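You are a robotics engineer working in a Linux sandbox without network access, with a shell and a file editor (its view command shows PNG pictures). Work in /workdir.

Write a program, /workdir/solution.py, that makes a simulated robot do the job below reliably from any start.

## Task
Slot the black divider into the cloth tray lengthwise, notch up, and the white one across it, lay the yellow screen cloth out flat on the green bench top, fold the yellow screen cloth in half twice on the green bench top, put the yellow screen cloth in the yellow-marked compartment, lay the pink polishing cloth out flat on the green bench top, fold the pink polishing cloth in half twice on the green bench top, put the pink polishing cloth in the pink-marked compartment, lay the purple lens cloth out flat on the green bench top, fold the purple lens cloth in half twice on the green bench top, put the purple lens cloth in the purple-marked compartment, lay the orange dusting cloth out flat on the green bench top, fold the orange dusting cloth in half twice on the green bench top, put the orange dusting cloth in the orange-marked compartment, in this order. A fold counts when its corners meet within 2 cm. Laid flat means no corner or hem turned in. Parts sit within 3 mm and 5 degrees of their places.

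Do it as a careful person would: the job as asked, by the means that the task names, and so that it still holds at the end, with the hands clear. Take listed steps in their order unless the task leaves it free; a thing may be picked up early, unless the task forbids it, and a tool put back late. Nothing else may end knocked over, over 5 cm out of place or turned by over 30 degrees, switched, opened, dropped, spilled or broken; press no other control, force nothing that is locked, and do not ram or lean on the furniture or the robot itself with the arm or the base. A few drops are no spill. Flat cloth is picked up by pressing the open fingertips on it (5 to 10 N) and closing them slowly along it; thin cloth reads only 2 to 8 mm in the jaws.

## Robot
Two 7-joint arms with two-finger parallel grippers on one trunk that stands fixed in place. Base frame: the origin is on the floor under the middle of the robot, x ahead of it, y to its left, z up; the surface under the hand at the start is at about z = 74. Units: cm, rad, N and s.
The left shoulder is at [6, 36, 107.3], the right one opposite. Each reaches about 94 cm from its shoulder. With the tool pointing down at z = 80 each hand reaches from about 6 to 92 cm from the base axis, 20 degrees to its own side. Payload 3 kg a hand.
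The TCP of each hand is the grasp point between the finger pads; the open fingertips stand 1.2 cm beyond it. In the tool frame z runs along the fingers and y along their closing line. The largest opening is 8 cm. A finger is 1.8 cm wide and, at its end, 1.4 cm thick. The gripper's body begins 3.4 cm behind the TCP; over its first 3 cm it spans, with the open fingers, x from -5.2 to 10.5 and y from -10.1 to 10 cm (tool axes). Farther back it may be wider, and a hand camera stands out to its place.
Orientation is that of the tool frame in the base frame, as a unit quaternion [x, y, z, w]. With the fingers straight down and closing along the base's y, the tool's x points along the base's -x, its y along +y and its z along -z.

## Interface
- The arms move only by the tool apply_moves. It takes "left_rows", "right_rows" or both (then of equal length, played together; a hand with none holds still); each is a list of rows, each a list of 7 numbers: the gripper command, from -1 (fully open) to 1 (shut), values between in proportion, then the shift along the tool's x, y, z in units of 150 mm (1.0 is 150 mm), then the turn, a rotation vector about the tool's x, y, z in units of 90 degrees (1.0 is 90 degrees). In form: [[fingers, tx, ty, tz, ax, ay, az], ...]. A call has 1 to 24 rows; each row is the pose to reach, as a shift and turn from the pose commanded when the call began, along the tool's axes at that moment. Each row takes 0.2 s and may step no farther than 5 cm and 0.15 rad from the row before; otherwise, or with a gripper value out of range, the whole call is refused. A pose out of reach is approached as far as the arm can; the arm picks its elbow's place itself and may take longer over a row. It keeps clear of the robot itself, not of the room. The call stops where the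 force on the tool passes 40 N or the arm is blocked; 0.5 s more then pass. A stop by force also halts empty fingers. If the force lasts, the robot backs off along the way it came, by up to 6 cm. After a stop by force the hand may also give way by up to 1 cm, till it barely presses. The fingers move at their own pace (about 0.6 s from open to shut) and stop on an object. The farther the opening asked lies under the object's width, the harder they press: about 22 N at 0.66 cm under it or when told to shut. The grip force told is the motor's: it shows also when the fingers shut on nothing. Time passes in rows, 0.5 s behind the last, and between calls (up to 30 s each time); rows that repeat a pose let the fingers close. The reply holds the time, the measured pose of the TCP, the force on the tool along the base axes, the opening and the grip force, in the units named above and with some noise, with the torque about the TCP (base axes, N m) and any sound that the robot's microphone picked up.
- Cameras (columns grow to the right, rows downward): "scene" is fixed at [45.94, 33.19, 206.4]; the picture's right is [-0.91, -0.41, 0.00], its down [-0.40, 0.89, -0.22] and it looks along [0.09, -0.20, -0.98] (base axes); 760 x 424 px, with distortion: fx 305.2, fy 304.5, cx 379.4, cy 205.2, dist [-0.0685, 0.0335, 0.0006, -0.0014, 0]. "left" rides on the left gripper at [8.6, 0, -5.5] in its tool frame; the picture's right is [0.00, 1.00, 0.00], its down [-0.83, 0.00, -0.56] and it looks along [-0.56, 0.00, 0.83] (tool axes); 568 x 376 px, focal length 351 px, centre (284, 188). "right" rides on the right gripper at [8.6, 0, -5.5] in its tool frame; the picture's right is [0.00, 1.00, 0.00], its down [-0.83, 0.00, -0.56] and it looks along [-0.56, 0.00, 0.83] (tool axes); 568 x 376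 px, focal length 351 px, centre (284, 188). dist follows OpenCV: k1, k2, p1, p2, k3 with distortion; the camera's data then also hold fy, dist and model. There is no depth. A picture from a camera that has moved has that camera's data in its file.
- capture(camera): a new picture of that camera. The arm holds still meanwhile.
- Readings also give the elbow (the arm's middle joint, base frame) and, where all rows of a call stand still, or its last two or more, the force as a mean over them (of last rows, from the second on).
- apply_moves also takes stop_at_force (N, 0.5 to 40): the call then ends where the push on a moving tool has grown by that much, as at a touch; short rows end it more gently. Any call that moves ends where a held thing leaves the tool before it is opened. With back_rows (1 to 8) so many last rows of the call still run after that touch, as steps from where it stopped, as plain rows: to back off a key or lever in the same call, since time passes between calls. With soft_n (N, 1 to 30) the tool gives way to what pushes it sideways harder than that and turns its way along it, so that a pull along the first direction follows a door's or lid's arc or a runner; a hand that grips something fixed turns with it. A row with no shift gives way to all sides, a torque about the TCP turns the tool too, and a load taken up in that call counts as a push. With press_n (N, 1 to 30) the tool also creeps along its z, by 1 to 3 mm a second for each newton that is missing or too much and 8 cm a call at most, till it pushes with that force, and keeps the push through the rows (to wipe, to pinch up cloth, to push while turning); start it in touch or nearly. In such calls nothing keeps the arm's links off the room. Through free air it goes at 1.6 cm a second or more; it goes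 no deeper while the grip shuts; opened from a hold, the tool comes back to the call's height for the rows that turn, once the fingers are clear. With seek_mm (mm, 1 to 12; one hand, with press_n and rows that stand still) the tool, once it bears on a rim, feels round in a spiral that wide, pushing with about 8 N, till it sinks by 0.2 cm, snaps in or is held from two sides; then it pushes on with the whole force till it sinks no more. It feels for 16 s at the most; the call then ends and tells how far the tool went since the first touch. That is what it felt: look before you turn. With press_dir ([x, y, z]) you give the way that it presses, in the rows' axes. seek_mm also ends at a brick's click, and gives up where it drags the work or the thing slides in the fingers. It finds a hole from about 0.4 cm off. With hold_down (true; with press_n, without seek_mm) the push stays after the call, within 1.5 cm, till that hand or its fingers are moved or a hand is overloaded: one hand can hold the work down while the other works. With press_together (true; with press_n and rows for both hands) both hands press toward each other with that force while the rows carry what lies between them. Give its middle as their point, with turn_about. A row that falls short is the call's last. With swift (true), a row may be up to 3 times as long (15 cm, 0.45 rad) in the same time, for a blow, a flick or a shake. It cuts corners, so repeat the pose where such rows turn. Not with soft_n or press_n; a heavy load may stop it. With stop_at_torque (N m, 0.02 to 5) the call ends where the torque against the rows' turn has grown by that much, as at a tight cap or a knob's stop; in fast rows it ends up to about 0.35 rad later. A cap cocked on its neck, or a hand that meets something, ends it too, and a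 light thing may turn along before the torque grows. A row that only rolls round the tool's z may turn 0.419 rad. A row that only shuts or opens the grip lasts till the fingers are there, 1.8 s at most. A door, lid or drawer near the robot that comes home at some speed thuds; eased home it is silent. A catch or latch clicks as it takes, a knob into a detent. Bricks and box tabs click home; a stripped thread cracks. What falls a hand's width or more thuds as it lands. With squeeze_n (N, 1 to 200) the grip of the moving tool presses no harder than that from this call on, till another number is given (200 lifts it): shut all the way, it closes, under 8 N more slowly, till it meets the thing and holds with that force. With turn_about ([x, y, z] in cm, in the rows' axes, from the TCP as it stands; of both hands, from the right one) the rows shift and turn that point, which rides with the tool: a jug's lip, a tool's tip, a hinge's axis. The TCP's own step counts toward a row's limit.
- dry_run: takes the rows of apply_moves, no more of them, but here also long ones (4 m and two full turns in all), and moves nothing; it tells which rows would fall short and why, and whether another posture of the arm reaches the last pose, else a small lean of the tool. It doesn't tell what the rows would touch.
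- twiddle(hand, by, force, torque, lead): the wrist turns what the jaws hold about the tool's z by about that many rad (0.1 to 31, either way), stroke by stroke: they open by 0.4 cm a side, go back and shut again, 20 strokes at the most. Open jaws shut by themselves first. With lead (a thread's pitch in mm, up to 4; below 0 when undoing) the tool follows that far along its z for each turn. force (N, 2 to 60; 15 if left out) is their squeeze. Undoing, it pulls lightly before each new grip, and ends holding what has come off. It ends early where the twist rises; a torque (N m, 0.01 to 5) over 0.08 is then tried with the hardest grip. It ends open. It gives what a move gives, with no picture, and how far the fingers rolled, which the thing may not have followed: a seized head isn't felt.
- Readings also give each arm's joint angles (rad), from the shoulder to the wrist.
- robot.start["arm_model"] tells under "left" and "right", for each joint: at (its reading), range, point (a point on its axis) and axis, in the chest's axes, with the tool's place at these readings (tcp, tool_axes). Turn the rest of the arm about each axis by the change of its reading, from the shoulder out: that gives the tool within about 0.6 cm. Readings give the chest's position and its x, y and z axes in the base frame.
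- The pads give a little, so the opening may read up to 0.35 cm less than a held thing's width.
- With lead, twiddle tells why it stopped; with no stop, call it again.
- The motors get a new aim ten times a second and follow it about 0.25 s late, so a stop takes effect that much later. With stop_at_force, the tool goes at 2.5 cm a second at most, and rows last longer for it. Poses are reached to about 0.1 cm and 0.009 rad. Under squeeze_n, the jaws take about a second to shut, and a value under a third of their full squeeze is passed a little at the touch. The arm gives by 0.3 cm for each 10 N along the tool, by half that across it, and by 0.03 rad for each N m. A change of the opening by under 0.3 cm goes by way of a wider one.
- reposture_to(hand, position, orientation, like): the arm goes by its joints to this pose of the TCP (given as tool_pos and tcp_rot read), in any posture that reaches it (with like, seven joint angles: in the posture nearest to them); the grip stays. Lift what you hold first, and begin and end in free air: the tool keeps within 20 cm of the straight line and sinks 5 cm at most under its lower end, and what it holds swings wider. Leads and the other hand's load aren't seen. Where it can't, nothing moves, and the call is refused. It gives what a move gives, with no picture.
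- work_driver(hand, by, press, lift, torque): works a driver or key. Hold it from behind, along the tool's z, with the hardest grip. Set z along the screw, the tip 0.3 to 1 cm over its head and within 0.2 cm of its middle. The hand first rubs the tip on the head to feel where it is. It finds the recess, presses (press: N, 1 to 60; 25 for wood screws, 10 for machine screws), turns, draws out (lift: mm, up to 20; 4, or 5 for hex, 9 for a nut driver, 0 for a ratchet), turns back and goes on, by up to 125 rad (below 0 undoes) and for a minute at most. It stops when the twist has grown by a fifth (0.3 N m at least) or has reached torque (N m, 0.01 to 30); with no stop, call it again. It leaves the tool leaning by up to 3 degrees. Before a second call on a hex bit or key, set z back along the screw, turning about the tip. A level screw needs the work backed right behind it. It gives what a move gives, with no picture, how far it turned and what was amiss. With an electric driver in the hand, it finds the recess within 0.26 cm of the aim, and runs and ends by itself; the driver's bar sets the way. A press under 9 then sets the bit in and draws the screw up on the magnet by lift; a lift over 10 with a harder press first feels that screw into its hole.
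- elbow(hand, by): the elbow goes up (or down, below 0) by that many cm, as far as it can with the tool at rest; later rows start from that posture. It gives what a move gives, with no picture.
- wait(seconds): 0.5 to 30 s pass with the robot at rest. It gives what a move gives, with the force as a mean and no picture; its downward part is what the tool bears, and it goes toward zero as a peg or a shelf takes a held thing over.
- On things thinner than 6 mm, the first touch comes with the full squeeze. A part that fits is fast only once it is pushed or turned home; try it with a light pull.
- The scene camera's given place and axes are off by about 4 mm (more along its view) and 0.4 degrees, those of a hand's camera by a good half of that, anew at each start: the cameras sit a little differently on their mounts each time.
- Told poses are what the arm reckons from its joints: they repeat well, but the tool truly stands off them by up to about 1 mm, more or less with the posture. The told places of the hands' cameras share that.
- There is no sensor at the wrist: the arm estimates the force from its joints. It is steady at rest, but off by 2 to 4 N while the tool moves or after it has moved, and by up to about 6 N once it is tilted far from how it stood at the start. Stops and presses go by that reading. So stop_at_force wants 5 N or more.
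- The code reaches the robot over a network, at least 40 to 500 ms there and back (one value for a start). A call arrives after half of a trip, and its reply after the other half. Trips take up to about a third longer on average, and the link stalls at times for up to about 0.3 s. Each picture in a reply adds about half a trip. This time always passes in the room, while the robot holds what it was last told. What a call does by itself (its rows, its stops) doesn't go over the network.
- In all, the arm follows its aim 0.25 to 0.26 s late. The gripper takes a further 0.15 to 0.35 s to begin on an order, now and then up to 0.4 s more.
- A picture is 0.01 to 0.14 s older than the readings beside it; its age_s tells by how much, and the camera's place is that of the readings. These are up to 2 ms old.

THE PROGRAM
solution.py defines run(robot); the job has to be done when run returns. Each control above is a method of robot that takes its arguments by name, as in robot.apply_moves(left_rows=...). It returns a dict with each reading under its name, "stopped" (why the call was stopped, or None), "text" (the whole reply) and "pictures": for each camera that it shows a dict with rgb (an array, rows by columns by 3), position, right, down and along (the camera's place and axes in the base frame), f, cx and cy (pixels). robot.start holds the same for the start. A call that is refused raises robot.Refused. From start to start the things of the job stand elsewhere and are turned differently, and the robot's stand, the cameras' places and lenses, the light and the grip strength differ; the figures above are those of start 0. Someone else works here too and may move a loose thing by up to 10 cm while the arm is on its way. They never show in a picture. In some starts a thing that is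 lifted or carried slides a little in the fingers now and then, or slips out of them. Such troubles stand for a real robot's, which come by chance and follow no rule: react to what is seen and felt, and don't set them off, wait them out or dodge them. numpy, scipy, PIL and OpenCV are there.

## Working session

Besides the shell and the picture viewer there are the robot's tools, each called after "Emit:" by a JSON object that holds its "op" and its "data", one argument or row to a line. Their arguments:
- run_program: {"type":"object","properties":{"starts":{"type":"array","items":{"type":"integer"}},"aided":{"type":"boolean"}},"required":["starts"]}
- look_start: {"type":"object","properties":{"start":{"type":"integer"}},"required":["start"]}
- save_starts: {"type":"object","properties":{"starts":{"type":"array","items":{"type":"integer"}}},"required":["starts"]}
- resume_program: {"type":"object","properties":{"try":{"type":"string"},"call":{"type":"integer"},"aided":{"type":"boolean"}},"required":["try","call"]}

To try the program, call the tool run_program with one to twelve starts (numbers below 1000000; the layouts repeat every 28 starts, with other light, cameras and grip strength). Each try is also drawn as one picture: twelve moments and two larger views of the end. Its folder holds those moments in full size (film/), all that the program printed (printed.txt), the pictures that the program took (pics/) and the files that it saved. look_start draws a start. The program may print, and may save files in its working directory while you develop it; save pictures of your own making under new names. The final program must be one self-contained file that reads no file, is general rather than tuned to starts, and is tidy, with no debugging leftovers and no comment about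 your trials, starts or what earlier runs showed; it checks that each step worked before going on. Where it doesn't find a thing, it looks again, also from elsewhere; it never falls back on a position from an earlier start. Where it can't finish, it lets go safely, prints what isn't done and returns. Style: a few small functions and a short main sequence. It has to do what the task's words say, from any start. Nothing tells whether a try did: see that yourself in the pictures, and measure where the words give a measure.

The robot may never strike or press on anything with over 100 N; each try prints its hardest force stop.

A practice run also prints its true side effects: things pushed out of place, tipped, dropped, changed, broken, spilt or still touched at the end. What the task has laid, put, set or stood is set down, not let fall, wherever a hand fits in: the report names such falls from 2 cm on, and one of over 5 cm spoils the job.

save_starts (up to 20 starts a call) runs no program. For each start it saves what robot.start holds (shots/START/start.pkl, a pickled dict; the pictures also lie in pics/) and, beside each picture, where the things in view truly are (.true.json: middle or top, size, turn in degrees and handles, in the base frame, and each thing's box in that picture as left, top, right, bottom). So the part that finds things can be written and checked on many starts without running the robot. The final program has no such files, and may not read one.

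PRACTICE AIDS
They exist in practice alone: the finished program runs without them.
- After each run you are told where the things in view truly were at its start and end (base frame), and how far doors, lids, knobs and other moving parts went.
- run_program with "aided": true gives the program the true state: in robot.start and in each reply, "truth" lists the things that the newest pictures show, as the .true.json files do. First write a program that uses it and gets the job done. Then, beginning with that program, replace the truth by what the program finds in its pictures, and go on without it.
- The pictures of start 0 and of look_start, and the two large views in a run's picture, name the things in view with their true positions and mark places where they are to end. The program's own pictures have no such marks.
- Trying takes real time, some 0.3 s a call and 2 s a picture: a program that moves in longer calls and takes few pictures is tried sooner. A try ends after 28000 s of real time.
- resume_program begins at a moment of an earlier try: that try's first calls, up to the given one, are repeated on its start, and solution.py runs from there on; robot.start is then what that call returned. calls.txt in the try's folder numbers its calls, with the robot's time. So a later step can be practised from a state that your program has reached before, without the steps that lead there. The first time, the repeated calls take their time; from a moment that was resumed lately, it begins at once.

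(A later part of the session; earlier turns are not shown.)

Emit:
{"op": "run_program", "data": {
  "starts": [257,258,262,265,266,268,271,272,274,276,277,278],
  "aided": true
}}

```text
start 257: the program ran to its end; ended at 147 s after 63 calls; force stops 0; side effects: cl pink is still touched; picture: runs/129_start257/film.png
truly, at the start (base frame, cm): black divider middle [69.4, -4.3, 76.5], turned -103.0 degrees; white divider middle [74.4, -5.5, 76.5], turned -103.0 degrees; yellow screen cloth middle [35.2, 27.4, 75.7], its own corners [[38.9, 26.5, 74.1], [34.3, 35.1, 74.1], [31.3, 21.8, 74.6], [36.6, 16.1, 74.2]], 22% lying open; green bench top top [63.0, 2.5, 74.0], turned 90.0 degrees; yellow-marked compartment top [36.3, -22.8, 74.4], turned -90.0 degrees; pink polishing cloth middle [37.8, 51.6, 75.8], its own corners [[39.9, 44.9, 74.1], [32.3, 53.0, 74.1], [33.4, 63.5, 74.1], [42.4, 48.2, 74.2]], 38% lying open; pink-marked compartment top [53.7, -22.8, 74.4], turned -90.0 degrees; purple lens cloth middle [52.4, 43.6, 75.6], its own corners [[55.1, 48.5, 74.1], [48.2, 53.1, 74.1], [39.7, 45.4, 75.0], [52.1, 38.1, 74.1]], 40% lying open; purple-marked compartment top [36.3, -39.2, 74.4], turned -90.0 degrees; orange dusting cloth middle [66.5, 27.7, 75.6], its own corners [[64.0, 20.5, 75.3], [59.5, 25.8, 74.1], [61.6, 40.3, 74.2], [78.2, 27.8, 74.1]], 41% lying open; orange-marked compartment top [53.7, -39.2, 74.4], turned -90.0 degrees; cloth tray middle [45.0, -31.0, 76.0], turned -90.0 degrees; divider stand middle [71.9, -4.9, 75.0], turned -103.0 degrees
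truly, at the end (base frame, cm): black divider middle [69.4, -4.3, 76.5], turned -103.0 degrees; white divider middle [74.4, -5.5, 76.5], turned -103.0 degrees; green bench top top [63.0, 2.5, 74.0], turned 90.0 degrees; pink polishing cloth middle [50.9, 0.8, 122.0], its own corners [[48.8, -3.8, 124.8], [45.7, 4.0, 120.7], [49.6, 3.9, 111.9], [52.6, -3.8, 112.9]], 16% lying open; pink-marked compartment top [53.7, -22.8, 74.4], turned -90.0 degrees; purple lens cloth middle [52.4, 43.6, 75.6], its own corners [[55.1, 48.5, 74.1], [48.2, 53.1, 74.1], [39.6, 45.4, 75.0], [52.1, 38.1, 74.1]], 40% lying open; orange dusting cloth middle [81.6, 32.9, 76.1], its own corners [[84.9, 25.8, 74.3], [75.9, 32.4, 74.1], [77.4, 38.0, 74.2], [88.3, 35.8, 74.1]], 24% lying open; orange-marked compartment top [53.7, -39.2, 74.4], turned -90.0 degrees

start 258: the program ran to its end; ended at 139 s after 61 calls; force stops 0; side effects: cl pink is still touched; picture: runs/129_start258/film.png
truly, at the start (base frame, cm): black divider middle [68.1, -2.9, 76.5], turned -87.0 degrees; white divider middle [73.3, -2.6, 76.5], turned -87.0 degrees; yellow screen cloth middle [35.2, 27.4, 75.7], its own corners [[38.9, 26.5, 74.1], [34.3, 35.1, 74.1], [31.3, 21.8, 74.6], [36.6, 16.1, 74.2]], 22% lying open; green bench top top [63.0, 2.5, 74.0], turned 90.0 degrees; yellow-marked compartment top [36.3, -22.8, 74.4], turned -90.0 degrees; pink polishing cloth middle [37.8, 51.6, 75.8], its own corners [[39.9, 44.9, 74.1], [32.3, 53.0, 74.1], [33.4, 63.5, 74.1], [42.4, 48.2, 74.2]], 38% lying open; pink-marked compartment top [53.7, -22.8, 74.4], turned -90.0 degrees; purple lens cloth middle [58.6, 43.3, 75.7], its own corners [[60.7, 46.8, 74.1], [55.1, 52.8, 74.1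], [46.5, 45.6, 74.1], [58.0, 35.7, 74.1]], 38% lying open; purple-marked compartment top [36.3, -39.2, 74.4], turned -90.0 degrees; orange dusting cloth middle [69.5, 28.8, 75.6], its own corners [[67.0, 22.9, 74.1], [62.4, 28.9, 74.1], [60.0, 35.0, 74.5], [81.0, 35.1, 74.1]], 40% lying open; orange-marked compartment top [53.7, -39.2, 74.4], turned -90.0 degrees; cloth tray middle [45.0, -31.0, 76.0], turned -90.0 degrees; divider stand middle [70.7, -2.7, 75.0], turned -87.0 degrees
truly, at the end (base frame, cm): black divider middle [68.1, -2.9, 76.5], turned -87.0 degrees; white divider middle [73.3, -2.6, 76.5], turned -87.0 degrees; yellow screen cloth middle [37.4, -23.2, 76.4], its own corners [[37.6, -25.1, 74.5], [39.1, -26.1, 74.5], [36.4, -18.1, 74.5], [45.4, -26.9, 75.3]], 20% lying open; green bench top top [63.0, 2.5, 74.0], turned 90.0 degrees; pink polishing cloth middle [48.8, 0.9, 118.5], its own corners [[47.4, 1.1, 113.6], [47.4, 5.6, 107.2], [47.5, 1.9, 108.0], [54.1, -1.9, 118.1]], 15% lying open; pink-marked compartment top [53.7, -22.8, 74.4], turned -90.0 degrees; purple lens cloth middle [58.6, 43.3, 75.7], its own corners [[60.7, 46.8, 74.1], [55.1, 52.8, 74.1], [46.5, 45.6, 74.1], [58.0, 35.7, 74.1]], 38% lying open; purple-marked compartment top [36.3, -39.2, 74.4], turned -90.0 degrees; orange dusting cloth middle [81.2, 34.7, 76.0], its own corners [[77.6, 30.6, 74.1], [72.7, 37.0, 74.1], [79.7, 33.9, 74.1], [87.8, 37.8, 74.1]], 24% lying open; orange-marked compartment top [53.7, -39.2, 74.4], turned -90.0 degrees; cloth tray middle [45.0, -31.0, 76.0], turned -90.0 degrees

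start 262: the program ran to its end; ended at 333 s after 124 calls; force stops 1, the hardest at 42 N; side effects: none; picture: runs/129_start262/film.png
truly, at the start (base frame, cm): black divider middle [67.7, 8.5, 76.5], turned -83.0 degrees; white divider middle [72.8, 9.1, 76.5], turned -83.0 degrees; yellow screen cloth middle [35.2, 32.4, 75.7], its own corners [[38.9, 31.5, 74.1], [34.3, 40.1, 74.1], [31.3, 26.8, 74.6], [36.6, 21.1, 74.2]], 22% lying open; green bench top top [63.0, 7.5, 74.0], turned 90.0 degrees; yellow-marked compartment top [36.3, -17.8, 74.4], turned -90.0 degrees; pink polishing cloth middle [37.8, 56.6, 75.8], its own corners [[39.9, 49.9, 74.1], [32.4, 58.0, 74.1], [33.6, 68.5, 74.1], [43.0, 52.8, 74.1]], 38% lying open; pink-marked compartment top [53.7, -17.8, 74.4], turned -90.0 degrees; purple lens cloth middle [58.4, 54.9, 75.7], its own corners [[60.9, 58.4, 74.1], [54.4, 65.1, 74.1], [45.5, 55.2, 75.2], [59.2, 46.2, 74.1]], 41% lying open; purple-marked compartment top [36.3, -34.2, 74.4], turned -90.0 degrees; orange dusting cloth middle [67.4, 31.3, 76.4], its own corners [[68.2, 23.7, 75.1], [60.9, 30.4, 74.1], [58.3, 36.5, 74.8], [76.1, 33.9, 74.1]], 32% lying open; orange-marked compartment top [53.7, -34.2, 74.4], turned -90.0 degrees; cloth tray middle [45.0, -26.0, 76.0], turned -90.0 degrees; divider stand middle [70.3, 8.8, 75.0], turned -83.0 degrees
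truly, at the end (base frame, cm): black divider middle [67.7, 8.5, 76.5], turned -83.0 degrees; white divider middle [72.8, 9.1, 76.5], turned -83.0 degrees; yellow screen cloth middle [38.4, -16.1, 76.6], its own corners [[35.6, -19.2, 74.5], [43.3, -16.0, 74.5], [34.1, -19.2, 75.6], [35.0, -13.6, 74.9]], 19% lying open; green bench top top [63.0, 7.5, 74.0], turned 90.0 degrees; yellow-marked compartment top [36.3, -17.8, 74.4], turned -90.0 degrees; pink polishing cloth middle [48.0, 13.4, 75.9], its own corners [[40.6, 15.5, 74.1], [50.7, 10.8, 79.7], [47.6, 21.7, 75.0], [43.9, 15.4, 80.3]], 22% lying open; pink-marked compartment top [53.7, -17.8, 74.4], turned -90.0 degrees; purple lens cloth middle [44.6, 16.0, 76.9], its own corners [[39.4, 16.2, 74.1], [49.2, 11.4, 77.4], [45.5, 12.7, 78.8], [49.3, 12.0, 77.5]], 21% lying open; purple-marked compartment top [36.3, -34.2, 74.4], turned -90.0 degrees; orange dusting cloth middle [83.2, 39.0, 76.4], its own corners [[84.6, 38.3, 74.1], [81.7, 38.4, 74.1], [75.4, 37.0, 74.3], [77.8, 37.0, 74.1]], 20% lying open; orange-marked compartment top [53.7, -34.2, 74.4], turned -90.0 degrees; black lead middle [56.9, -66.7, 74.3]; black test plug middle [68.4, -62.7, 74.5], turned -90.0 degrees; black test plug middle [68.4, -70.8, 74.5], turned -90.0 degrees; red lead middle [56.9, -82.7, 74.3]; red test plug middle [68.4, -78.7, 74.5], turned -90.0 degrees

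start 265: the program ran to its end; ended at 159 s after 64 calls; force stops 0; side effects: cl pink is still touched; picture: runs/129_start265/film.png
truly, at the start (base frame, cm): black divider middle [67.4, -5.9, 76.5], turned -87.0 degrees; white divider middle [72.6, -5.6, 76.5], turned -87.0 degrees; yellow screen cloth middle [35.2, 27.4, 75.7], its own corners [[38.9, 26.5, 74.1], [34.3, 35.1, 74.1], [31.3, 21.8, 74.6], [36.6, 16.1, 74.2]], 22% lying open; green bench top top [63.0, 2.5, 74.0], turned 90.0 degrees; pink polishing cloth middle [37.8, 51.6, 75.8], its own corners [[39.9, 44.9, 74.1], [32.3, 53.0, 74.1], [33.4, 63.5, 74.1], [42.4, 48.2, 74.2]], 38% lying open; pink-marked compartment top [53.7, -22.8, 74.4], turned -90.0 degrees; purple lens cloth middle [60.4, 44.5, 75.6], its own corners [[63.0, 49.0, 74.1], [56.1, 53.9, 74.1], [46.1, 44.6, 74.7], [59.6, 39.3, 74.8]], 45% lying open; purple-marked compartment top [36.3, -39.2, 74.4], turned -90.0 degrees; orange dusting cloth middle [61.1, 22.0, 75.8], its own corners [[57.9, 16.4, 74.1], [53.4, 22.8, 74.1], [56.4, 34.0, 74.2], [73.3, 21.7, 74.1]], 38% lying open; orange-marked compartment top [53.7, -39.2, 74.4], turned -90.0 degrees; cloth tray middle [45.0, -31.0, 76.0], turned -90.0 degrees; divider stand middle [70.0, -5.7, 75.0], turned -87.0 degrees
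truly, at the end (base frame, cm): black divider middle [67.4, -5.9, 76.5], turned -87.0 degrees; white divider middle [72.6, -5.6, 76.5], turned -87.0 degrees; yellow screen cloth middle [38.7, -23.1, 76.7], its own corners [[36.3, -23.4, 74.5], [42.7, -20.2, 74.5], [42.0, -27.6, 82.8], [38.5, -24.6, 75.8]], 20% lying open; green bench top top [63.0, 2.5, 74.0], turned 90.0 degrees; yellow-marked compartment top [36.3, -22.8, 74.4], turned -90.0 degrees; pink polishing cloth middle [48.5, 0.8, 118.3], its own corners [[47.1, 0.6, 113.2], [47.3, 5.4, 107.0], [47.4, 2.4, 107.9], [52.0, -3.2, 118.0]], 16% lying open; pink-marked compartment top [53.7, -22.8, 74.4], turned -90.0 degrees; purple lens cloth middle [60.4, 44.5, 75.6], its own corners [[63.0, 49.0, 74.1], [56.1, 53.9, 74.1], [46.1, 44.6, 74.7], [59.6, 39.3, 74.8]], 45% lying open; orange dusting cloth middle [81.7, 34.7, 76.3], its own corners [[81.4, 35.2, 75.0], [75.2, 36.0, 74.1], [76.6, 35.9, 74.1], [88.9, 36.0, 74.1]], 19% lying open; cloth tray middle [45.0, -31.0, 76.0], turned -90.0 degrees

start 266: the program ran to its end; ended at 147 s after 64 calls; force stops 0; side effects: cl pink is still touched; picture: runs/129_start266/film.png
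truly, at the start (base frame, cm): black divider middle [69.3, 8.2, 76.5], turned -101.0 degrees; white divider middle [74.4, 7.2, 76.5], turned -101.0 degrees; yellow screen cloth middle [35.2, 32.4, 75.7], its own corners [[38.9, 31.5, 74.1], [34.3, 40.1, 74.1], [31.3, 26.8, 74.6], [36.6, 21.1, 74.2]], 22% lying open; green bench top top [63.0, 7.5, 74.0], turned 90.0 degrees; yellow-marked compartment top [36.3, -17.8, 74.4], turned -90.0 degrees; pink polishing cloth middle [37.8, 56.6, 75.8], its own corners [[39.9, 49.9, 74.1], [32.3, 58.0, 74.1], [33.4, 68.5, 74.1], [42.4, 53.2, 74.2]], 38% lying open; pink-marked compartment top [53.7, -17.8, 74.4], turned -90.0 degrees; purple lens cloth middle [55.8, 50.3, 75.9], its own corners [[57.0, 53.7, 74.1], [51.0, 59.1, 74.1], [52.3, 55.2, 75.9], [54.9, 42.7, 74.1]], 31% lying open; orange dusting cloth middle [66.0, 30.5, 75.5], its own corners [[63.2, 23.3, 74.1], [57.9, 29.6, 74.1], [59.1, 41.0, 74.5], [77.7, 33.1, 74.2]], 40% lying open; orange-marked compartment top [53.7, -34.2, 74.4], turned -90.0 degrees; cloth tray middle [45.0, -26.0, 76.0], turned -90.0 degrees; divider stand middle [71.9, 7.7, 75.0], turned -101.0 degrees
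truly, at the end (base frame, cm): black divider middle [69.3, 8.2, 76.5], turned -101.0 degrees; white divider middle [74.4, 7.2, 76.5], turned -101.0 degrees; yellow screen cloth middle [39.3, -17.9, 76.6], its own corners [[32.8, -19.0, 74.6], [43.4, -15.3, 74.5], [33.1, -16.9, 76.0], [46.6, -22.7, 76.0]], 19% lying open; green bench top top [63.0, 7.5, 74.0], turned 90.0 degrees; pink polishing cloth middle [51.4, -0.1, 121.4], its own corners [[52.1, -4.6, 124.5], [44.7, 2.8, 118.6], [48.5, 5.0, 112.4], [54.2, -4.8, 113.4]], 21% lying open; pink-marked compartment top [53.7, -17.8, 74.4], turned -90.0 degrees; purple lens cloth middle [55.8, 50.3, 75.9], its own corners [[57.0, 53.7, 74.1], [51.0, 59.1, 74.1], [52.3, 55.2, 75.9], [54.9, 42.7, 74.1]], 31% lying open; purple-marked compartment top [36.3, -34.2, 74.4], turned -90.0 degrees; orange dusting cloth middle [80.6, 41.4, 76.1], its own corners [[79.1, 36.7, 74.1], [74.5, 37.1, 74.1], [81.7, 44.0, 74.2], [85.6, 38.4, 74.1]], 27% lying open; orange-marked compartment top [53.7, -34.2, 74.4], turned -90.0 degrees; cloth tray middle [45.0, -26.0, 76.0], turned -90.0 degrees

start 268: the program ran to its end; ended at 148 s after 70 calls; force stops 0; side effects: cl pink is still touched; picture: runs/129_start268/film.png
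truly, at the start (base frame, cm): black divider middle [69.1, -14.9, 76.5], turned -101.0 degrees; white divider middle [74.2, -15.8, 76.5], turned -101.0 degrees; yellow screen cloth middle [35.2, 17.4, 75.7], its own corners [[38.9, 16.5, 74.1], [34.3, 25.1, 74.1], [31.3, 11.8, 74.6], [36.6, 6.1, 74.2]], 22% lying open; green bench top top [63.0, -7.5, 74.0], turned 90.0 degrees; yellow-marked compartment top [36.3, -32.8, 74.4], turned -90.0 degrees; pink polishing cloth middle [37.8, 41.6, 75.8], its own corners [[39.9, 34.9, 74.1], [32.4, 43.0, 74.1], [33.5, 53.5, 74.1], [42.5, 38.2, 74.2]], 38% lying open; pink-marked compartment top [53.7, -32.8, 74.4], turned -90.0 degrees; purple lens cloth middle [55.6, 33.9, 75.7], its own corners [[57.7, 36.4, 74.1], [49.7, 42.3, 74.1], [43.3, 33.8, 75.8], [56.0, 25.4, 74.1]], 40% lying open; orange dusting cloth middle [61.0, 9.1, 75.7], its own corners [[57.3, 2.8, 74.2], [53.6, 11.3, 74.1], [57.6, 21.2, 74.3], [73.2, 8.3, 74.1]], 39% lying open; orange-marked compartment top [53.7, -49.2, 74.4], turned -90.0 degrees; cloth tray middle [45.0, -41.0, 76.0], turned -90.0 degrees; divider stand middle [71.7, -15.3, 75.0], turned -101.0 degrees
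truly, at the end (base frame, cm): black divider middle [69.1, -14.9, 76.5], turned -101.0 degrees; white divider middle [74.2, -15.8, 76.5], turned -101.0 degrees; yellow screen cloth middle [38.6, -35.7, 76.9], its own corners [[38.8, -38.7, 79.7], [44.6, -37.7, 74.5], [31.8, -34.2, 74.9], [35.0, -37.7, 74.6]], 17% lying open; green bench top top [63.0, -7.5, 74.0], turned 90.0 degrees; pink polishing cloth middle [48.5, 1.5, 120.1], its own corners [[46.4, -2.2, 113.1], [48.0, 7.7, 111.9], [49.6, -0.3, 111.0], [53.0, -1.0, 118.9]], 15% lying open; pink-marked compartment top [53.7, -32.8, 74.4], turned -90.0 degrees; purple lens cloth middle [55.6, 33.9, 75.7], its own corners [[57.7, 36.4, 74.1], [49.7, 42.3, 74.1], [43.3, 33.8, 75.8], [56.0, 25.4, 74.1]], 40% lying open; purple-marked compartment top [36.3, -49.2, 74.4], turned -90.0 degrees; orange dusting cloth middle [82.1, 24.2, 76.5], its own corners [[78.9, 25.6, 74.9], [73.0, 25.4, 74.1], [80.4, 29.0, 74.1], [86.2, 23.3, 74.4]], 21% lying open; orange-marked compartment top [53.7, -49.2, 74.4], turned -90.0 degrees

start 271: the program ran to its end; ended at 132 s after 61 calls; force stops 0; side effects: cl pink is still touched; picture: runs/129_start271/film.png
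truly, at the start (base frame, cm): black divider middle [68.6, -3.6, 76.5], turned -93.0 degrees; white divider middle [73.8, -3.9, 76.5], turned -93.0 degrees; yellow screen cloth middle [35.2, 27.4, 75.7], its own corners [[38.9, 26.5, 74.1], [34.3, 35.1, 74.1], [31.3, 21.8, 74.6], [36.6, 16.1, 74.2]], 22% lying open; green bench top top [63.0, 2.5, 74.0], turned 90.0 degrees; yellow-marked compartment top [36.3, -22.8, 74.4], turned -90.0 degrees; pink polishing cloth middle [37.8, 51.6, 75.8], its own corners [[39.9, 44.9, 74.1], [32.3, 53.0, 74.1], [33.4, 63.5, 74.1], [42.4, 48.2, 74.2]], 38% lying open; pink-marked compartment top [53.7, -22.8, 74.4], turned -90.0 degrees; purple lens cloth middle [62.4, 44.0, 75.4], its own corners [[65.2, 47.1, 74.1], [59.4, 55.2, 74.1], [48.5, 43.3, 75.0], [60.9, 37.1, 74.1]], 44% lying open; purple-marked compartment top [36.3, -39.2, 74.4], turned -90.0 degrees; orange dusting cloth middle [60.2, 23.6, 75.6], its own corners [[55.0, 17.9, 74.2], [52.4, 25.4, 74.1], [58.6, 36.2, 74.6], [72.7, 22.1, 74.1]], 39% lying open; orange-marked compartment top [53.7, -39.2, 74.4], turned -90.0 degrees; cloth tray middle [45.0, -31.0, 76.0], turned -90.0 degrees; divider stand middle [71.2, -3.8, 75.0], turned -93.0 degrees
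truly, at the end (base frame, cm): black divider middle [68.6, -3.6, 76.5], turned -93.0 degrees; white divider middle [73.8, -3.9, 76.5], turned -93.0 degrees; yellow screen cloth middle [38.4, -23.7, 76.0], its own corners [[35.3, -28.5, 74.5], [41.6, -18.4, 74.5], [33.8, -15.9, 74.5], [32.5, -28.5, 74.5]], 24% lying open; green bench top top [63.0, 2.5, 74.0], turned 90.0 degrees; yellow-marked compartment top [36.3, -22.8, 74.4], turned -90.0 degrees; pink polishing cloth middle [48.0, 1.4, 120.2], its own corners [[48.0, -0.1, 114.1], [44.8, 7.7, 111.2], [50.0, -1.1, 112.0], [53.4, -2.0, 118.3]], 18% lying open; pink-marked compartment top [53.7, -22.8, 74.4], turned -90.0 degrees; purple lens cloth middle [74.2, 36.3, 75.0], its own corners [[76.8, 25.7, 74.1], [62.6, 37.6, 78.4], [79.8, 28.4, 74.2], [88.3, 41.6, 74.1]], 43% lying open; purple-marked compartment top [36.3, -39.2, 74.4], turned -90.0 degrees; orange dusting cloth middle [81.3, 35.1, 77.0], its own corners [[77.0, 31.9, 74.7], [75.3, 38.0, 74.4], [84.2, 36.4, 74.1], [84.1, 29.1, 74.1]], 23% lying open; orange-marked compartment top [53.7, -39.2, 74.4], turned -90.0 degrees; cloth tray middle [45.0, -31.0, 76.0], turned -90.0 degrees

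start 272: the program ran to its end; ended at 149 s after 64 calls; force stops 0; side effects: cl pink is still touched; picture: runs/129_start272/film.png
truly, at the start (base frame, cm): black divider middle [68.3, -5.8, 76.5], turned -88.0 degrees; white divider middle [73.5, -5.6, 76.5], turned -88.0 degrees; yellow screen cloth middle [35.2, 27.4, 75.7], its own corners [[38.9, 26.5, 74.1], [34.3, 35.1, 74.1], [31.3, 21.8, 74.6], [36.6, 16.1, 74.2]], 22% lying open; green bench top top [63.0, 2.5, 74.0], turned 90.0 degrees; yellow-marked compartment top [36.3, -22.8, 74.4], turned -90.0 degrees; pink polishing cloth middle [37.8, 51.6, 75.8], its own corners [[39.9, 44.9, 74.1], [32.3, 53.0, 74.1], [33.4, 63.5, 74.1], [42.4, 48.2, 74.2]], 38% lying open; pink-marked compartment top [53.7, -22.8, 74.4], turned -90.0 degrees; purple lens cloth middle [58.3, 43.6, 75.5], its own corners [[59.6, 48.3, 74.1], [54.5, 51.8, 74.1], [45.8, 46.8, 74.1], [57.7, 39.6, 74.1]], 41% lying open; purple-marked compartment top [36.3, -39.2, 74.4], turned -90.0 degrees; orange dusting cloth middle [66.6, 27.1, 75.7], its own corners [[62.4, 20.4, 75.1], [58.0, 27.2, 74.4], [68.0, 28.0, 77.7], [77.3, 22.6, 74.1]], 31% lying open; orange-marked compartment top [53.7, -39.2, 74.4], turned -90.0 degrees; cloth tray middle [45.0, -31.0, 76.0], turned -90.0 degrees; divider stand middle [70.9, -5.7, 75.0], turned -88.0 degrees
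truly, at the end (base frame, cm): black divider middle [68.3, -5.8, 76.5], turned -88.0 degrees; white divider middle [73.5, -5.6, 76.5], turned -88.0 degrees; green bench top top [63.0, 2.5, 74.0], turned 90.0 degrees; pink polishing cloth middle [50.7, -0.4, 120.4], its own corners [[50.2, -2.4, 124.8], [44.5, 1.4, 117.2], [49.4, 4.0, 110.2], [49.6, -4.2, 112.9]], 17% lying open; purple lens cloth middle [58.3, 43.6, 75.5], its own corners [[59.6, 48.3, 74.1], [54.5, 51.8, 74.1], [45.8, 46.8, 74.1], [57.7, 39.7, 74.1]], 41% lying open; orange dusting cloth middle [82.8, 35.7, 76.0], its own corners [[80.7, 29.9, 74.5], [72.6, 33.6, 74.3], [81.6, 36.8, 74.3], [94.5, 34.7, 74.1]], 27% lying open; cloth tray middle [45.0, -31.0, 76.0], turned -90.0 degrees

start 274: the program ran to its end; ended at 130 s after 63 calls; force stops 0; side effects: cl pink is still touched; picture: runs/129_start274/film.png
truly, at the start (base frame, cm): black divider middle [69.1, -6.8, 76.5], turned -100.0 degrees; white divider middle [74.2, -7.7, 76.5], turned -100.0 degrees; yellow screen cloth middle [35.2, 27.4, 75.7], its own corners [[38.9, 26.5, 74.1], [34.3, 35.1, 74.1], [31.3, 21.8, 74.6], [36.6, 16.1, 74.2]], 22% lying open; green bench top top [63.0, 2.5, 74.0], turned 90.0 degrees; yellow-marked compartment top [36.3, -22.8, 74.4], turned -90.0 degrees; pink polishing cloth middle [37.8, 51.6, 75.8], its own corners [[39.9, 44.9, 74.1], [32.3, 53.0, 74.1], [33.4, 63.5, 74.1], [42.4, 48.2, 74.2]], 38% lying open; pink-marked compartment top [53.7, -22.8, 74.4], turned -90.0 degrees; purple lens cloth middle [60.9, 49.3, 75.3], its own corners [[62.4, 53.9, 74.1], [57.9, 59.3, 74.1], [47.7, 52.9, 74.8], [59.2, 43.7, 74.1]], 42% lying open; orange dusting cloth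 middle [66.6, 24.5, 75.9], its own corners [[62.3, 18.2, 75.2], [57.8, 25.1, 74.1], [61.3, 23.1, 77.9], [78.6, 26.3, 74.1]], 26% lying open; orange-marked compartment top [53.7, -39.2, 74.4], turned -90.0 degrees; cloth tray middle [45.0, -31.0, 76.0], turned -90.0 degrees; divider stand middle [71.6, -7.3, 75.0], turned -100.0 degrees
truly, at the end (base frame, cm): black divider middle [69.1, -6.8, 76.5], turned -100.0 degrees; white divider middle [74.2, -7.7, 76.5], turned -100.0 degrees; yellow screen cloth middle [40.1, -3.3, 75.5], its own corners [[34.7, 6.3, 74.1], [39.7, 4.3, 74.2], [35.9, -10.1, 74.1], [46.5, -1.9, 74.1]], 33% lying open; green bench top top [63.0, 2.5, 74.0], turned 90.0 degrees; yellow-marked compartment top [36.3, -22.8, 74.4], turned -90.0 degrees; pink polishing cloth middle [51.4, -0.5, 121.2], its own corners [[50.3, -3.3, 119.9], [45.5, 3.5, 117.9], [52.9, 1.9, 111.3], [50.5, -5.4, 114.4]], 20% lying open; pink-marked compartment top [53.7, -22.8, 74.4], turned -90.0 degrees; purple lens cloth middle [60.9, 49.3, 75.3], its own corners [[62.4, 53.9, 74.1], [57.9, 59.3, 74.1], [47.7, 52.9, 74.8], [59.2, 43.7, 74.1]], 42% lying open; purple-marked compartment top [36.3, -39.2, 74.4], turned -90.0 degrees; orange dusting cloth middle [79.4, 32.6, 76.2], its own corners [[76.6, 33.6, 74.2], [73.5, 30.0, 74.1], [75.5, 32.7, 78.4], [82.5, 26.7, 74.1]], 18% lying open; orange-marked compartment top [53.7, -39.2, 74.4], turned -90.0 degrees

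start 276: the program ran to its end; ended at 153 s after 63 calls; force stops 0; side effects: cl pink is still touched; picture: runs/129_start276/film.png
truly, at the start (base frame, cm): black divider middle [68.1, -9.9, 76.5], turned -79.0 degrees; white divider middle [73.3, -8.9, 76.5], turned -79.0 degrees; yellow screen cloth middle [35.2, 27.4, 75.7], its own corners [[38.9, 26.5, 74.1], [34.3, 35.1, 74.1], [31.3, 21.8, 74.6], [36.6, 16.1, 74.2]], 22% lying open; green bench top top [63.0, 2.5, 74.0], turned 90.0 degrees; yellow-marked compartment top [36.3, -22.8, 74.4], turned -90.0 degrees; pink polishing cloth middle [37.8, 51.6, 75.8], its own corners [[39.9, 44.9, 74.1], [32.3, 53.0, 74.1], [33.4, 63.5, 74.1], [42.4, 48.2, 74.2]], 38% lying open; pink-marked compartment top [53.7, -22.8, 74.4], turned -90.0 degrees; purple lens cloth middle [59.9, 45.9, 75.5], its own corners [[62.0, 49.1, 74.1], [55.5, 55.3, 74.1], [46.9, 47.2, 75.3], [59.0, 36.9, 74.1]], 42% lying open; orange dusting cloth middle [66.9, 26.9, 76.0], its own corners [[65.7, 20.2, 75.0], [60.2, 25.7, 74.1], [66.6, 27.9, 78.9], [78.1, 28.1, 74.1]], 32% lying open; orange-marked compartment top [53.7, -39.2, 74.4], turned -90.0 degrees; cloth tray middle [45.0, -31.0, 76.0], turned -90.0 degrees; divider stand middle [70.7, -9.4, 75.0], turned -79.0 degrees
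truly, at the end (base frame, cm): black divider middle [68.1, -9.9, 76.5], turned -79.0 degrees; white divider middle [73.3, -8.9, 76.5], turned -79.0 degrees; green bench top top [63.0, 2.5, 74.0], turned 90.0 degrees; pink polishing cloth middle [51.4, 0.2, 120.9], its own corners [[51.6, -4.5, 122.3], [44.7, 3.1, 118.8], [50.5, -0.6, 110.2], [56.1, -2.0, 113.5]], 17% lying open; pink-marked compartment top [53.7, -22.8, 74.4], turned -90.0 degrees; purple lens cloth middle [59.9, 45.9, 75.5], its own corners [[62.0, 49.1, 74.1], [55.5, 55.3, 74.1], [46.9, 47.2, 75.3], [59.0, 36.9, 74.1]], 42% lying open; orange dusting cloth middle [80.0, 33.9, 76.0], its own corners [[80.3, 28.7, 74.1], [73.7, 33.1, 74.1], [82.3, 37.6, 77.4], [87.3, 34.8, 74.1]], 23% lying open; orange-marked compartment top [53.7, -39.2, 74.4], turned -90.0 degrees; cloth tray middle [45.0, -31.0, 76.0], turned -90.0 degrees

start 277: the program ran to its end; ended at 136 s after 60 calls; force stops 0; side effects: cl pink is still touched; picture: runs/129_start277/film.png
truly, at the start (base frame, cm): black divider middle [69.1, -3.5, 76.5], turned -91.0 degrees; white divider middle [74.3, -3.6, 76.5], turned -91.0 degrees; yellow screen cloth middle [35.2, 27.4, 75.7], its own corners [[38.9, 26.5, 74.1], [34.3, 35.1, 74.1], [31.3, 21.8, 74.6], [36.6, 16.1, 74.2]], 22% lying open; green bench top top [63.0, 2.5, 74.0], turned 90.0 degrees; yellow-marked compartment top [36.3, -22.8, 74.4], turned -90.0 degrees; pink polishing cloth middle [37.9, 51.6, 75.8], its own corners [[39.9, 44.9, 74.1], [32.4, 53.0, 74.1], [33.5, 63.5, 74.1], [42.5, 48.2, 74.2]], 38% lying open; pink-marked compartment top [53.7, -22.8, 74.4], turned -90.0 degrees; purple lens cloth middle [56.2, 54.1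, 75.6], its own corners [[57.8, 57.1, 74.1], [52.7, 64.0, 74.1], [49.0, 60.3, 74.1], [54.4, 48.2, 74.1]], 33% lying open; orange dusting cloth middle [68.8, 24.9, 75.8], its own corners [[66.6, 17.7, 74.3], [62.3, 23.6, 74.1], [66.9, 23.4, 78.7], [80.5, 28.2, 74.1]], 28% lying open; orange-marked compartment top [53.7, -39.2, 74.4], turned -90.0 degrees; cloth tray middle [45.0, -31.0, 76.0], turned -90.0 degrees; divider stand middle [71.7, -3.6, 75.0], turned -91.0 degrees
truly, at the end (base frame, cm): black divider middle [69.1, -3.5, 76.5], turned -91.0 degrees; white divider middle [74.3, -3.6, 76.5], turned -91.0 degrees; green bench top top [63.0, 2.5, 74.0], turned 90.0 degrees; pink polishing cloth middle [48.8, 0.3, 118.4], its own corners [[46.7, 1.0, 113.9], [44.7, 4.1, 107.2], [47.1, -0.1, 107.9], [52.7, -3.2, 118.4]], 16% lying open; pink-marked compartment top [53.7, -22.8, 74.4], turned -90.0 degrees; purple lens cloth middle [56.2, 54.1, 75.6], its own corners [[57.8, 57.1, 74.1], [52.7, 64.0, 74.1], [49.0, 60.3, 74.1], [54.4, 48.2, 74.1]], 33% lying open; purple-marked compartment top [36.3, -39.2, 74.4], turned -90.0 degrees; orange dusting cloth middle [81.2, 33.5, 75.9], its own corners [[80.9, 29.1, 74.1], [74.2, 31.3, 74.1], [76.8, 33.5, 76.6], [87.8, 39.5, 74.1]], 25% lying open; orange-marked compartment top [53.7, -39.2, 74.4], turned -90.0 degrees; cloth tray middle [45.0, -31.0, 76.0], turned -90.0 degrees

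start 278: the program ran to its end; ended at 161 s after 62 calls; force stops 0; side effects: cl pink is still touched; picture: runs/129_start278/film.png
truly, at the start (base frame, cm): black divider middle [67.8, -5.3, 76.5], turned -95.0 degrees; white divider middle [73.0, -5.7, 76.5], turned -95.0 degrees; yellow screen cloth middle [35.2, 27.4, 75.7], its own corners [[38.9, 26.5, 74.1], [34.3, 35.1, 74.1], [31.3, 21.8, 74.6], [36.6, 16.1, 74.2]], 22% lying open; green bench top top [63.0, 2.5, 74.0], turned 90.0 degrees; yellow-marked compartment top [36.3, -22.8, 74.4], turned -90.0 degrees; pink polishing cloth middle [37.8, 51.6, 75.8], its own corners [[39.9, 44.9, 74.1], [32.3, 53.0, 74.1], [33.4, 63.5, 74.1], [42.4, 48.2, 74.2]], 38% lying open; pink-marked compartment top [53.7, -22.8, 74.4], turned -90.0 degrees; purple lens cloth middle [62.3, 49.9, 75.5], its own corners [[65.1, 54.2, 74.1], [59.7, 60.7, 74.1], [48.7, 51.1, 74.9], [61.7, 44.7, 75.1]], 44% lying open; purple-marked compartment top [36.3, -39.2, 74.4], turned -90.0 degrees; orange dusting cloth middle [64.0, 29.9, 75.7], its own corners [[61.6, 24.0, 74.1], [55.1, 29.0, 74.1], [54.8, 35.6, 74.6], [76.0, 35.3, 74.1]], 40% lying open; orange-marked compartment top [53.7, -39.2, 74.4], turned -90.0 degrees; cloth tray middle [45.0, -31.0, 76.0], turned -90.0 degrees; divider stand middle [70.4, -5.5, 75.0], turned -95.0 degrees
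truly, at the end (base frame, cm): black divider middle [67.8, -5.3, 76.5], turned -95.0 degrees; white divider middle [73.0, -5.7, 76.5], turned -95.0 degrees; green bench top top [63.0, 2.5, 74.0], turned 90.0 degrees; pink polishing cloth middle [48.6, 0.9, 119.3], its own corners [[49.6, -1.1, 113.7], [44.3, 5.8, 108.8], [48.8, -0.4, 110.9], [50.3, -3.9, 117.9]], 19% lying open; pink-marked compartment top [53.7, -22.8, 74.4], turned -90.0 degrees; purple lens cloth middle [62.3, 49.9, 75.5], its own corners [[65.1, 54.2, 74.1], [59.7, 60.7, 74.1], [48.7, 51.1, 74.9], [61.7, 44.7, 75.1]], 44% lying open; orange dusting cloth middle [81.7, 34.9, 76.4], its own corners [[78.8, 34.0, 74.1], [71.8, 35.3, 74.1], [78.8, 37.2, 74.2], [88.6, 35.4, 74.1]], 23% lying open; orange-marked compartment top [53.7, -39.2, 74.4], turned -90.0 degrees; cloth tray middle [45.0, -31.0, 76.0], turned -90.0 degrees
```

```bash
cd /workdir; sed -n '/SKIP/,$p' runs/129_start262/log.txt | cut -c1-220; awk '$1>150' runs/129_start262/trace.txt | sed 's/q\[[^]]*\]//g' | cut -c1-260; tail -32 runs/129_start274/log.txt | head -16 | cut -c1-200; grep -n "left the tool" runs/129_start274/trace.txt | cut -c1-200
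```

```text
SKIP yellow
DONE yellow 90.8
   elbow 94.2 2.2 left [-1.044, 0.042, 1.009] [-0.278, 0.024, 0.227] 0.04 None
   pinch 110.6 0 [75.93] [(3.5, 0.54)]
   grips 0.54 24.4 [-1.5 -3.   1.9]
MISHAP 121.9 ('pink',) two cloths cling together
  STRAY ['purple']
   pinch 154.8 0 [75.46] [(4.3, 0.2)]
   grips 0.2 39.1 [-2.3  3.4  6.9]
   pinch 176.0 0 [76.06] [(11.1, 0.99)]
   !! 177.5 0.6 []
   grips 0.88 34.7 [-2.   0.4  1.1]
MISHAP 180.1 ('pink',) stopped in row 11 (left hand): the force on the tool passed its limit at 42 N (the readings are from after the stop); the commanded pose is now the measured one
   elbow 197.8 1.1 right [-0.232, -0.295, -0.314] [-0.518, -0.281, -0.04] 0.04 None
  STRAY ['purple']
   pinch 211.4 0 [76.04] [(2.9, 0.85)]
   grips 0.85 39.3 [1.7 2.6 0.1]
   !! 221.7 19.5 ['right: row 6 (row 6: the arm would meet the other arm; short by 1.2 cm and 0.052 rad)']
MISHAP 246.0 ('pink',) a hand falls short
   !! 247.0 89.5 ['right: row 1 (row 1: the arm is stretched; short by 1.0 cm and 0.0 rad)']
   elbow 267.8 1.9 right [0.244, -0.394, -0.761] [-0.417, -0.284, -0.14] 0.05 None
  STRAY ['purple']
   pinch 283.8 0 [75.71] [(5.7, 0.37)]
   grips 0.37 39.4 [ 2.7 -1.4 -1.3]
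   !! 293.7 24.7 ['right: row 5 (row 5: the arm is stretched; short by 2.8 cm and 0.087 rad)']
MISHAP 314.2 ('pink',) a hand falls short
   !! 315.0 88.7 ['right: row 1 (row 1: the arm is stretched; short by 0.9 cm and 0.017 rad)']
Traceback (most recent call last):
  File "solution.py", line 1501, in run
    try: _run(robot)
         ~~~~^^^^^^^
  File "solution.py", line 1440, in run
    persist(steps[0][0], rig, site, steps[0][1])
    ~~~~~~~^^^^^^^^^^^^^^^^^^^^^^^^^^^^^^^^^^^^^
  File "solution.py", line 1420, in persist
    return step(rig, site, *what)
  File "solution.py", line 1534, in do_cloth
    if rig.state['t'] > 330: raise Exception('time')
                             ^^^^^^^^^^^^^^^^^^^^^^^
Exception: time

154.8 l [51.1  10.92 75.47 -0.23  0.23 -0.34  0.2 ] F[ 0.6 -0.8  4.3]  {} 
156.3 l [47.36 12.47 87.86  0.23  0.    0.23  0.2 ] F[-0.3 -1.1 -1.3]  {} 
162.2 l [55.15 54.15 87.9   0.23  0.    0.23  0.2 ] F[ 0.5 -0.3 -0.1]  r [ 44.1   17.4  109.1   59.78 -15.1   -0.21   7.99] F[2.2 1.7 1.6]  {} 
166.2 r [45.32 33.13 76.87  0.11  0.    0.23  5.51] F[0.3 0.8 1. ]  {} 
169.7 r [45.31 33.06 76.06  0.11  0.    0.11  5.51] F[ 0.7 -0.7  2.8]  {'stop_at_force': 5} stopped in row 15 (right hand): the force on the tool changed by as much as was asked; the commanded pose now lies on the row's line, as far along as the tool got
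176.0 r [45.58 32.93 76.45  0.11 -0.11  0.    0.99] F[ 2.6 -4.  11.1]  {} 
177.5 r [45.74 29.02 87.38 -0.34 -0.11  0.11  0.88] F[0.4 2.2 0.9]  {} 
180.1 l [65.52 51.96 87.7  -0.48 -1.6  -1.61  0.2 ] F[-3.9 -6.9  1.5]  r [41.52 14.52 91.95  1.59  1.28  1.59  0.58] F[ 4.5  7.8 -2.8]  {} stopped in row 11 (left hand): the force on the tool passed its limit at 42 N (the readings are from after the stop); the
184.1 l [ 57.89  38.56 105.87 -59.74  -0.19   0.55   7.99] F[-0.5  1.1 -0.3]  {} 
185.5 r [ 41.5   14.49 108.96   1.49  -0.11   0.35   0.44] F[-0.2  1.2 -1.1]  {} 
188.2 r [48.   18.12 79.02  1.95 -0.12 -0.23  0.44] F[ 0.1 -0.2  0.6]  {} 
190.5 r [ 39.94  18.16 101.94   1.49   0.35   0.11   7.99] F[ 1.6  1.7 -1.1]  {} 
195.5 r [ 43.99 -59.91 106.25  59.9    0.13   0.45   7.99] F[-0.3  1.1 -0.7]  {} 
197.8 l [ 53.22  40.71 118.82 -10.1  -25.03  -0.01   7.99] F[-1.1  0.6 -0.2]  r [ 44.08 -60.04 105.91  60.26  -0.49  -0.38   7.99] F[1.4 0.  0.1]  {} 
202.0 l [45.53 22.02 76.89 -0.   -0.11 -0.23  5.47] F[-0.3 -0.1 -1. ]  {} 
205.7 l [45.66 22.07 76.04 -0.11 -0.11 -0.34  5.47] F[0.5 0.1 3.2]  {'stop_at_force': 5} stopped in row 16 (left hand): the force on the tool changed by as much as was asked; the commanded pose now lies on the row's line, as far along as the tool got
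211.4 l [45.55 22.15 76.01 -0.11  0.23  0.11  0.85] F[ 1.7 -1.   2.9]  {} 
213.0 l [46.51 18.38 87.85  0.   -0.11  0.23  0.85] F[ 0.9  0.3 -0.5]  {} 
218.9 l [55.16 54.05 87.99  0.   -0.11  0.23  0.85] F[-2.2  1.9 -0.3]  r [ 44.01  17.33 109.05  60.15 -14.94  -0.11   7.99] F[0.9 1.8 0.4]  {} 
221.7 r [46.73 31.39 94.8  17.38 -4.3  -0.04  6.09] F[ 1.  -1.   0.9]  {} 
227.2 r [47.13 31.82 92.95 15.99 -4.15  0.12  5.51] F[-0.2  1.5  1.8]  {'stop_at_force': 5} 
229.5 r [47.21 31.92 92.54 15.41 -3.73 -0.19  5.51] F[1.  0.6 1.5]  {'stop_at_force': 5} 
234.9 r [47.4  32.1  91.14 14.03 -3.33  0.18  5.51] F[1.2 1.6 0.5]  {'stop_at_force': 5} 
239.6 r [47.64 32.28 89.71 12.87 -2.76  0.08  5.51] F[0.4 0.1 0.8]  {'stop_at_force': 5} 
242.8 r [47.73 32.28 88.77 12.41 -2.75  0.18  5.51] F[0.2 0.9 1. ]  {'stop_at_force': 5} 
246.0 r [47.8  32.39 87.99 11.37 -2.61  0.38  5.51] F[1.2 1.5 0.5]  {'stop_at_force': 5} 
247.0 r [47.91 32.35 87.73 11.37 -2.18  0.1   5.51] F[-0.2  0.5  0.8]  {} 
252.2 r [ 43.71 -60.03 105.92  59.9    0.02   0.26   7.96] F[ 1.9  3.5 -1.7]  {} 
254.5 l [ 55.14  54.39 108.92   0.     0.11  -0.34   0.85] F[ 0.4 -1.  -1.2]  {} 
258.6 l [48.02 18.21 79.05  0.23  0.11  0.11  0.85] F[0.4 0.8 0.2]  {} 
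261.0 l [ 40.1   18.21 101.89   0.23   0.23  -0.     7.99] F[ 1.3  0.4 -0.8]  {} 
264.9 l [ 58.11  38.07 106.05 -60.16   0.02  -0.26   7.99] F[-0.9 -1.3 -0.6]  {} 
267.8 l [ 53.22  40.75 118.68 -10.09 -25.07   0.11   7.99] F[-1.2  1.   2.1]  r [ 43.97 -59.97 105.95  60.26  -0.02  -0.26   7.96] F[-0.1  0.1 -0.9]  {} 
272.6 l [54.26 27.48 76.84 -0.   -0.23  0.    5.51] F[-0.7  0.9  0.9]  {} 
276.7 l [54.26 27.43 75.71  0.   -0.11  0.11  5.51] F[1.1 0.  2.1]  {'stop_at_force': 5} stopped in row 18 (left hand): the force on the tool changed by as much as was asked; the commanded pose now lies on the row's line, as far along as the tool got
283.8 l [54.31 27.54 75.77  0.    0.23 -0.11  0.37] F[-0.3  2.6  5.7]  {} 
285.5 l [52.8  23.68 87.78  0.11 -0.11 -0.23  0.37] F[ 0.2  1.4 -1.2]  {} 
291.5 l [55.24 54.19 88.15  0.   -0.    0.23  0.37] F[ 0.2 -0.4 -0.5]  r [ 44.1   17.41 109.15  60.16 -14.88  -0.01   7.96] F[ 0.1  0.  -0.7]  {} 
293.7 r [45.41 30.69 98.09 27.45 -6.87 -0.09  6.46] F[ 2.5 -0.3  0.5]  {} 
298.6 r [45.66 31.14 96.66 26.05 -6.43  0.19  5.47] F[1.6 0.1 1.4]  {'stop_at_force': 5} 
303.0 r [45.76 31.54 95.36 24.63 -5.95  0.13  5.47] F[-0.2  2.7  0. ]  {'stop_at_force': 5} 
306.8 r [45.88 31.82 94.39 22.99 -5.55  0.31  5.47] F[0.7 1.  1.1]  {'stop_at_force': 5} 
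310.3 r [45.96 32.06 93.44 22.18 -5.08  0.3   5.47] F[1.4 1.1 0.6]  {'stop_at_force': 5} 
314.2 r [46.04 32.31 92.49 21.24 -4.82  0.44  5.47] F[1.5 1.2 0.1]  {'stop_at_force': 5} 
315.0 r [46.04 32.32 92.39 21.24 -4.82  0.44  5.47] F[ 1.6  0.3 -0.7]  {} 
320.8 r [ 43.45 -59.91 106.09  59.49  -0.01  -0.26   7.79] F[ 0.4  0.8 -0.9]  {} 
322.3 l [ 55.09  54.17 108.96   0.    -0.11   0.23   0.37] F[ 0.  -0.6 -0.3]  {} 
326.8 l [48.   18.03 79.17 -0.23  0.   -0.23  0.37] F[-0.1 -0.5  0.7]  {} 
329.2 l [ 39.96  18.17 101.94   0.23   0.34  -0.12   7.99] F[0.8 0.6 0. ]  {} 
333.1 l [ 58.05  38.06 106.   -60.1   -0.35  -0.07   7.99] F[-0.5 -0.2  0.1]  {} 
   pinch 74.8 0 [76.02] [(0.8, 1.25)]
   grips 1.25 19.1 [ 5.6 -0.7  0.1]
SKIP yellow
DONE yellow 84.6
   pinch 106.3 0 [75.85] [(3.6, 0.48)]
   grips 0.48 29.0 [-1.5 -2.6  5.2]
   elbow 114.1 3.9 left [-1.169, -0.569, 1.431] [0.634, 0.037, 0.058] 0.07 None
Traceback (most recent call last):
  File "solution.py", line 1501, in run
    try: _run(robot)
         ~~~~^^^^^^^
  File "solution.py", line 1440, in run
    persist(steps[0][0], rig, site, steps[0][1])
    ~~~~~~~^^^^^^^^^^^^^^^^^^^^^^^^^^^^^^^^^^^^^
  File "solution.py", line 1420, in persist
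    return step(rig, site, *what)
24:79.2 l [ 38.7   -3.45 106.92 -30.49  -0.61   0.07   0.  ] F[ 0.4 -1.3  0. ] q[ 0.17 -0.13  0.68  2.19  0.1   1.07  0.27] {} stopped in row 7 (left hand): the held thing left the tool; the commanded
```

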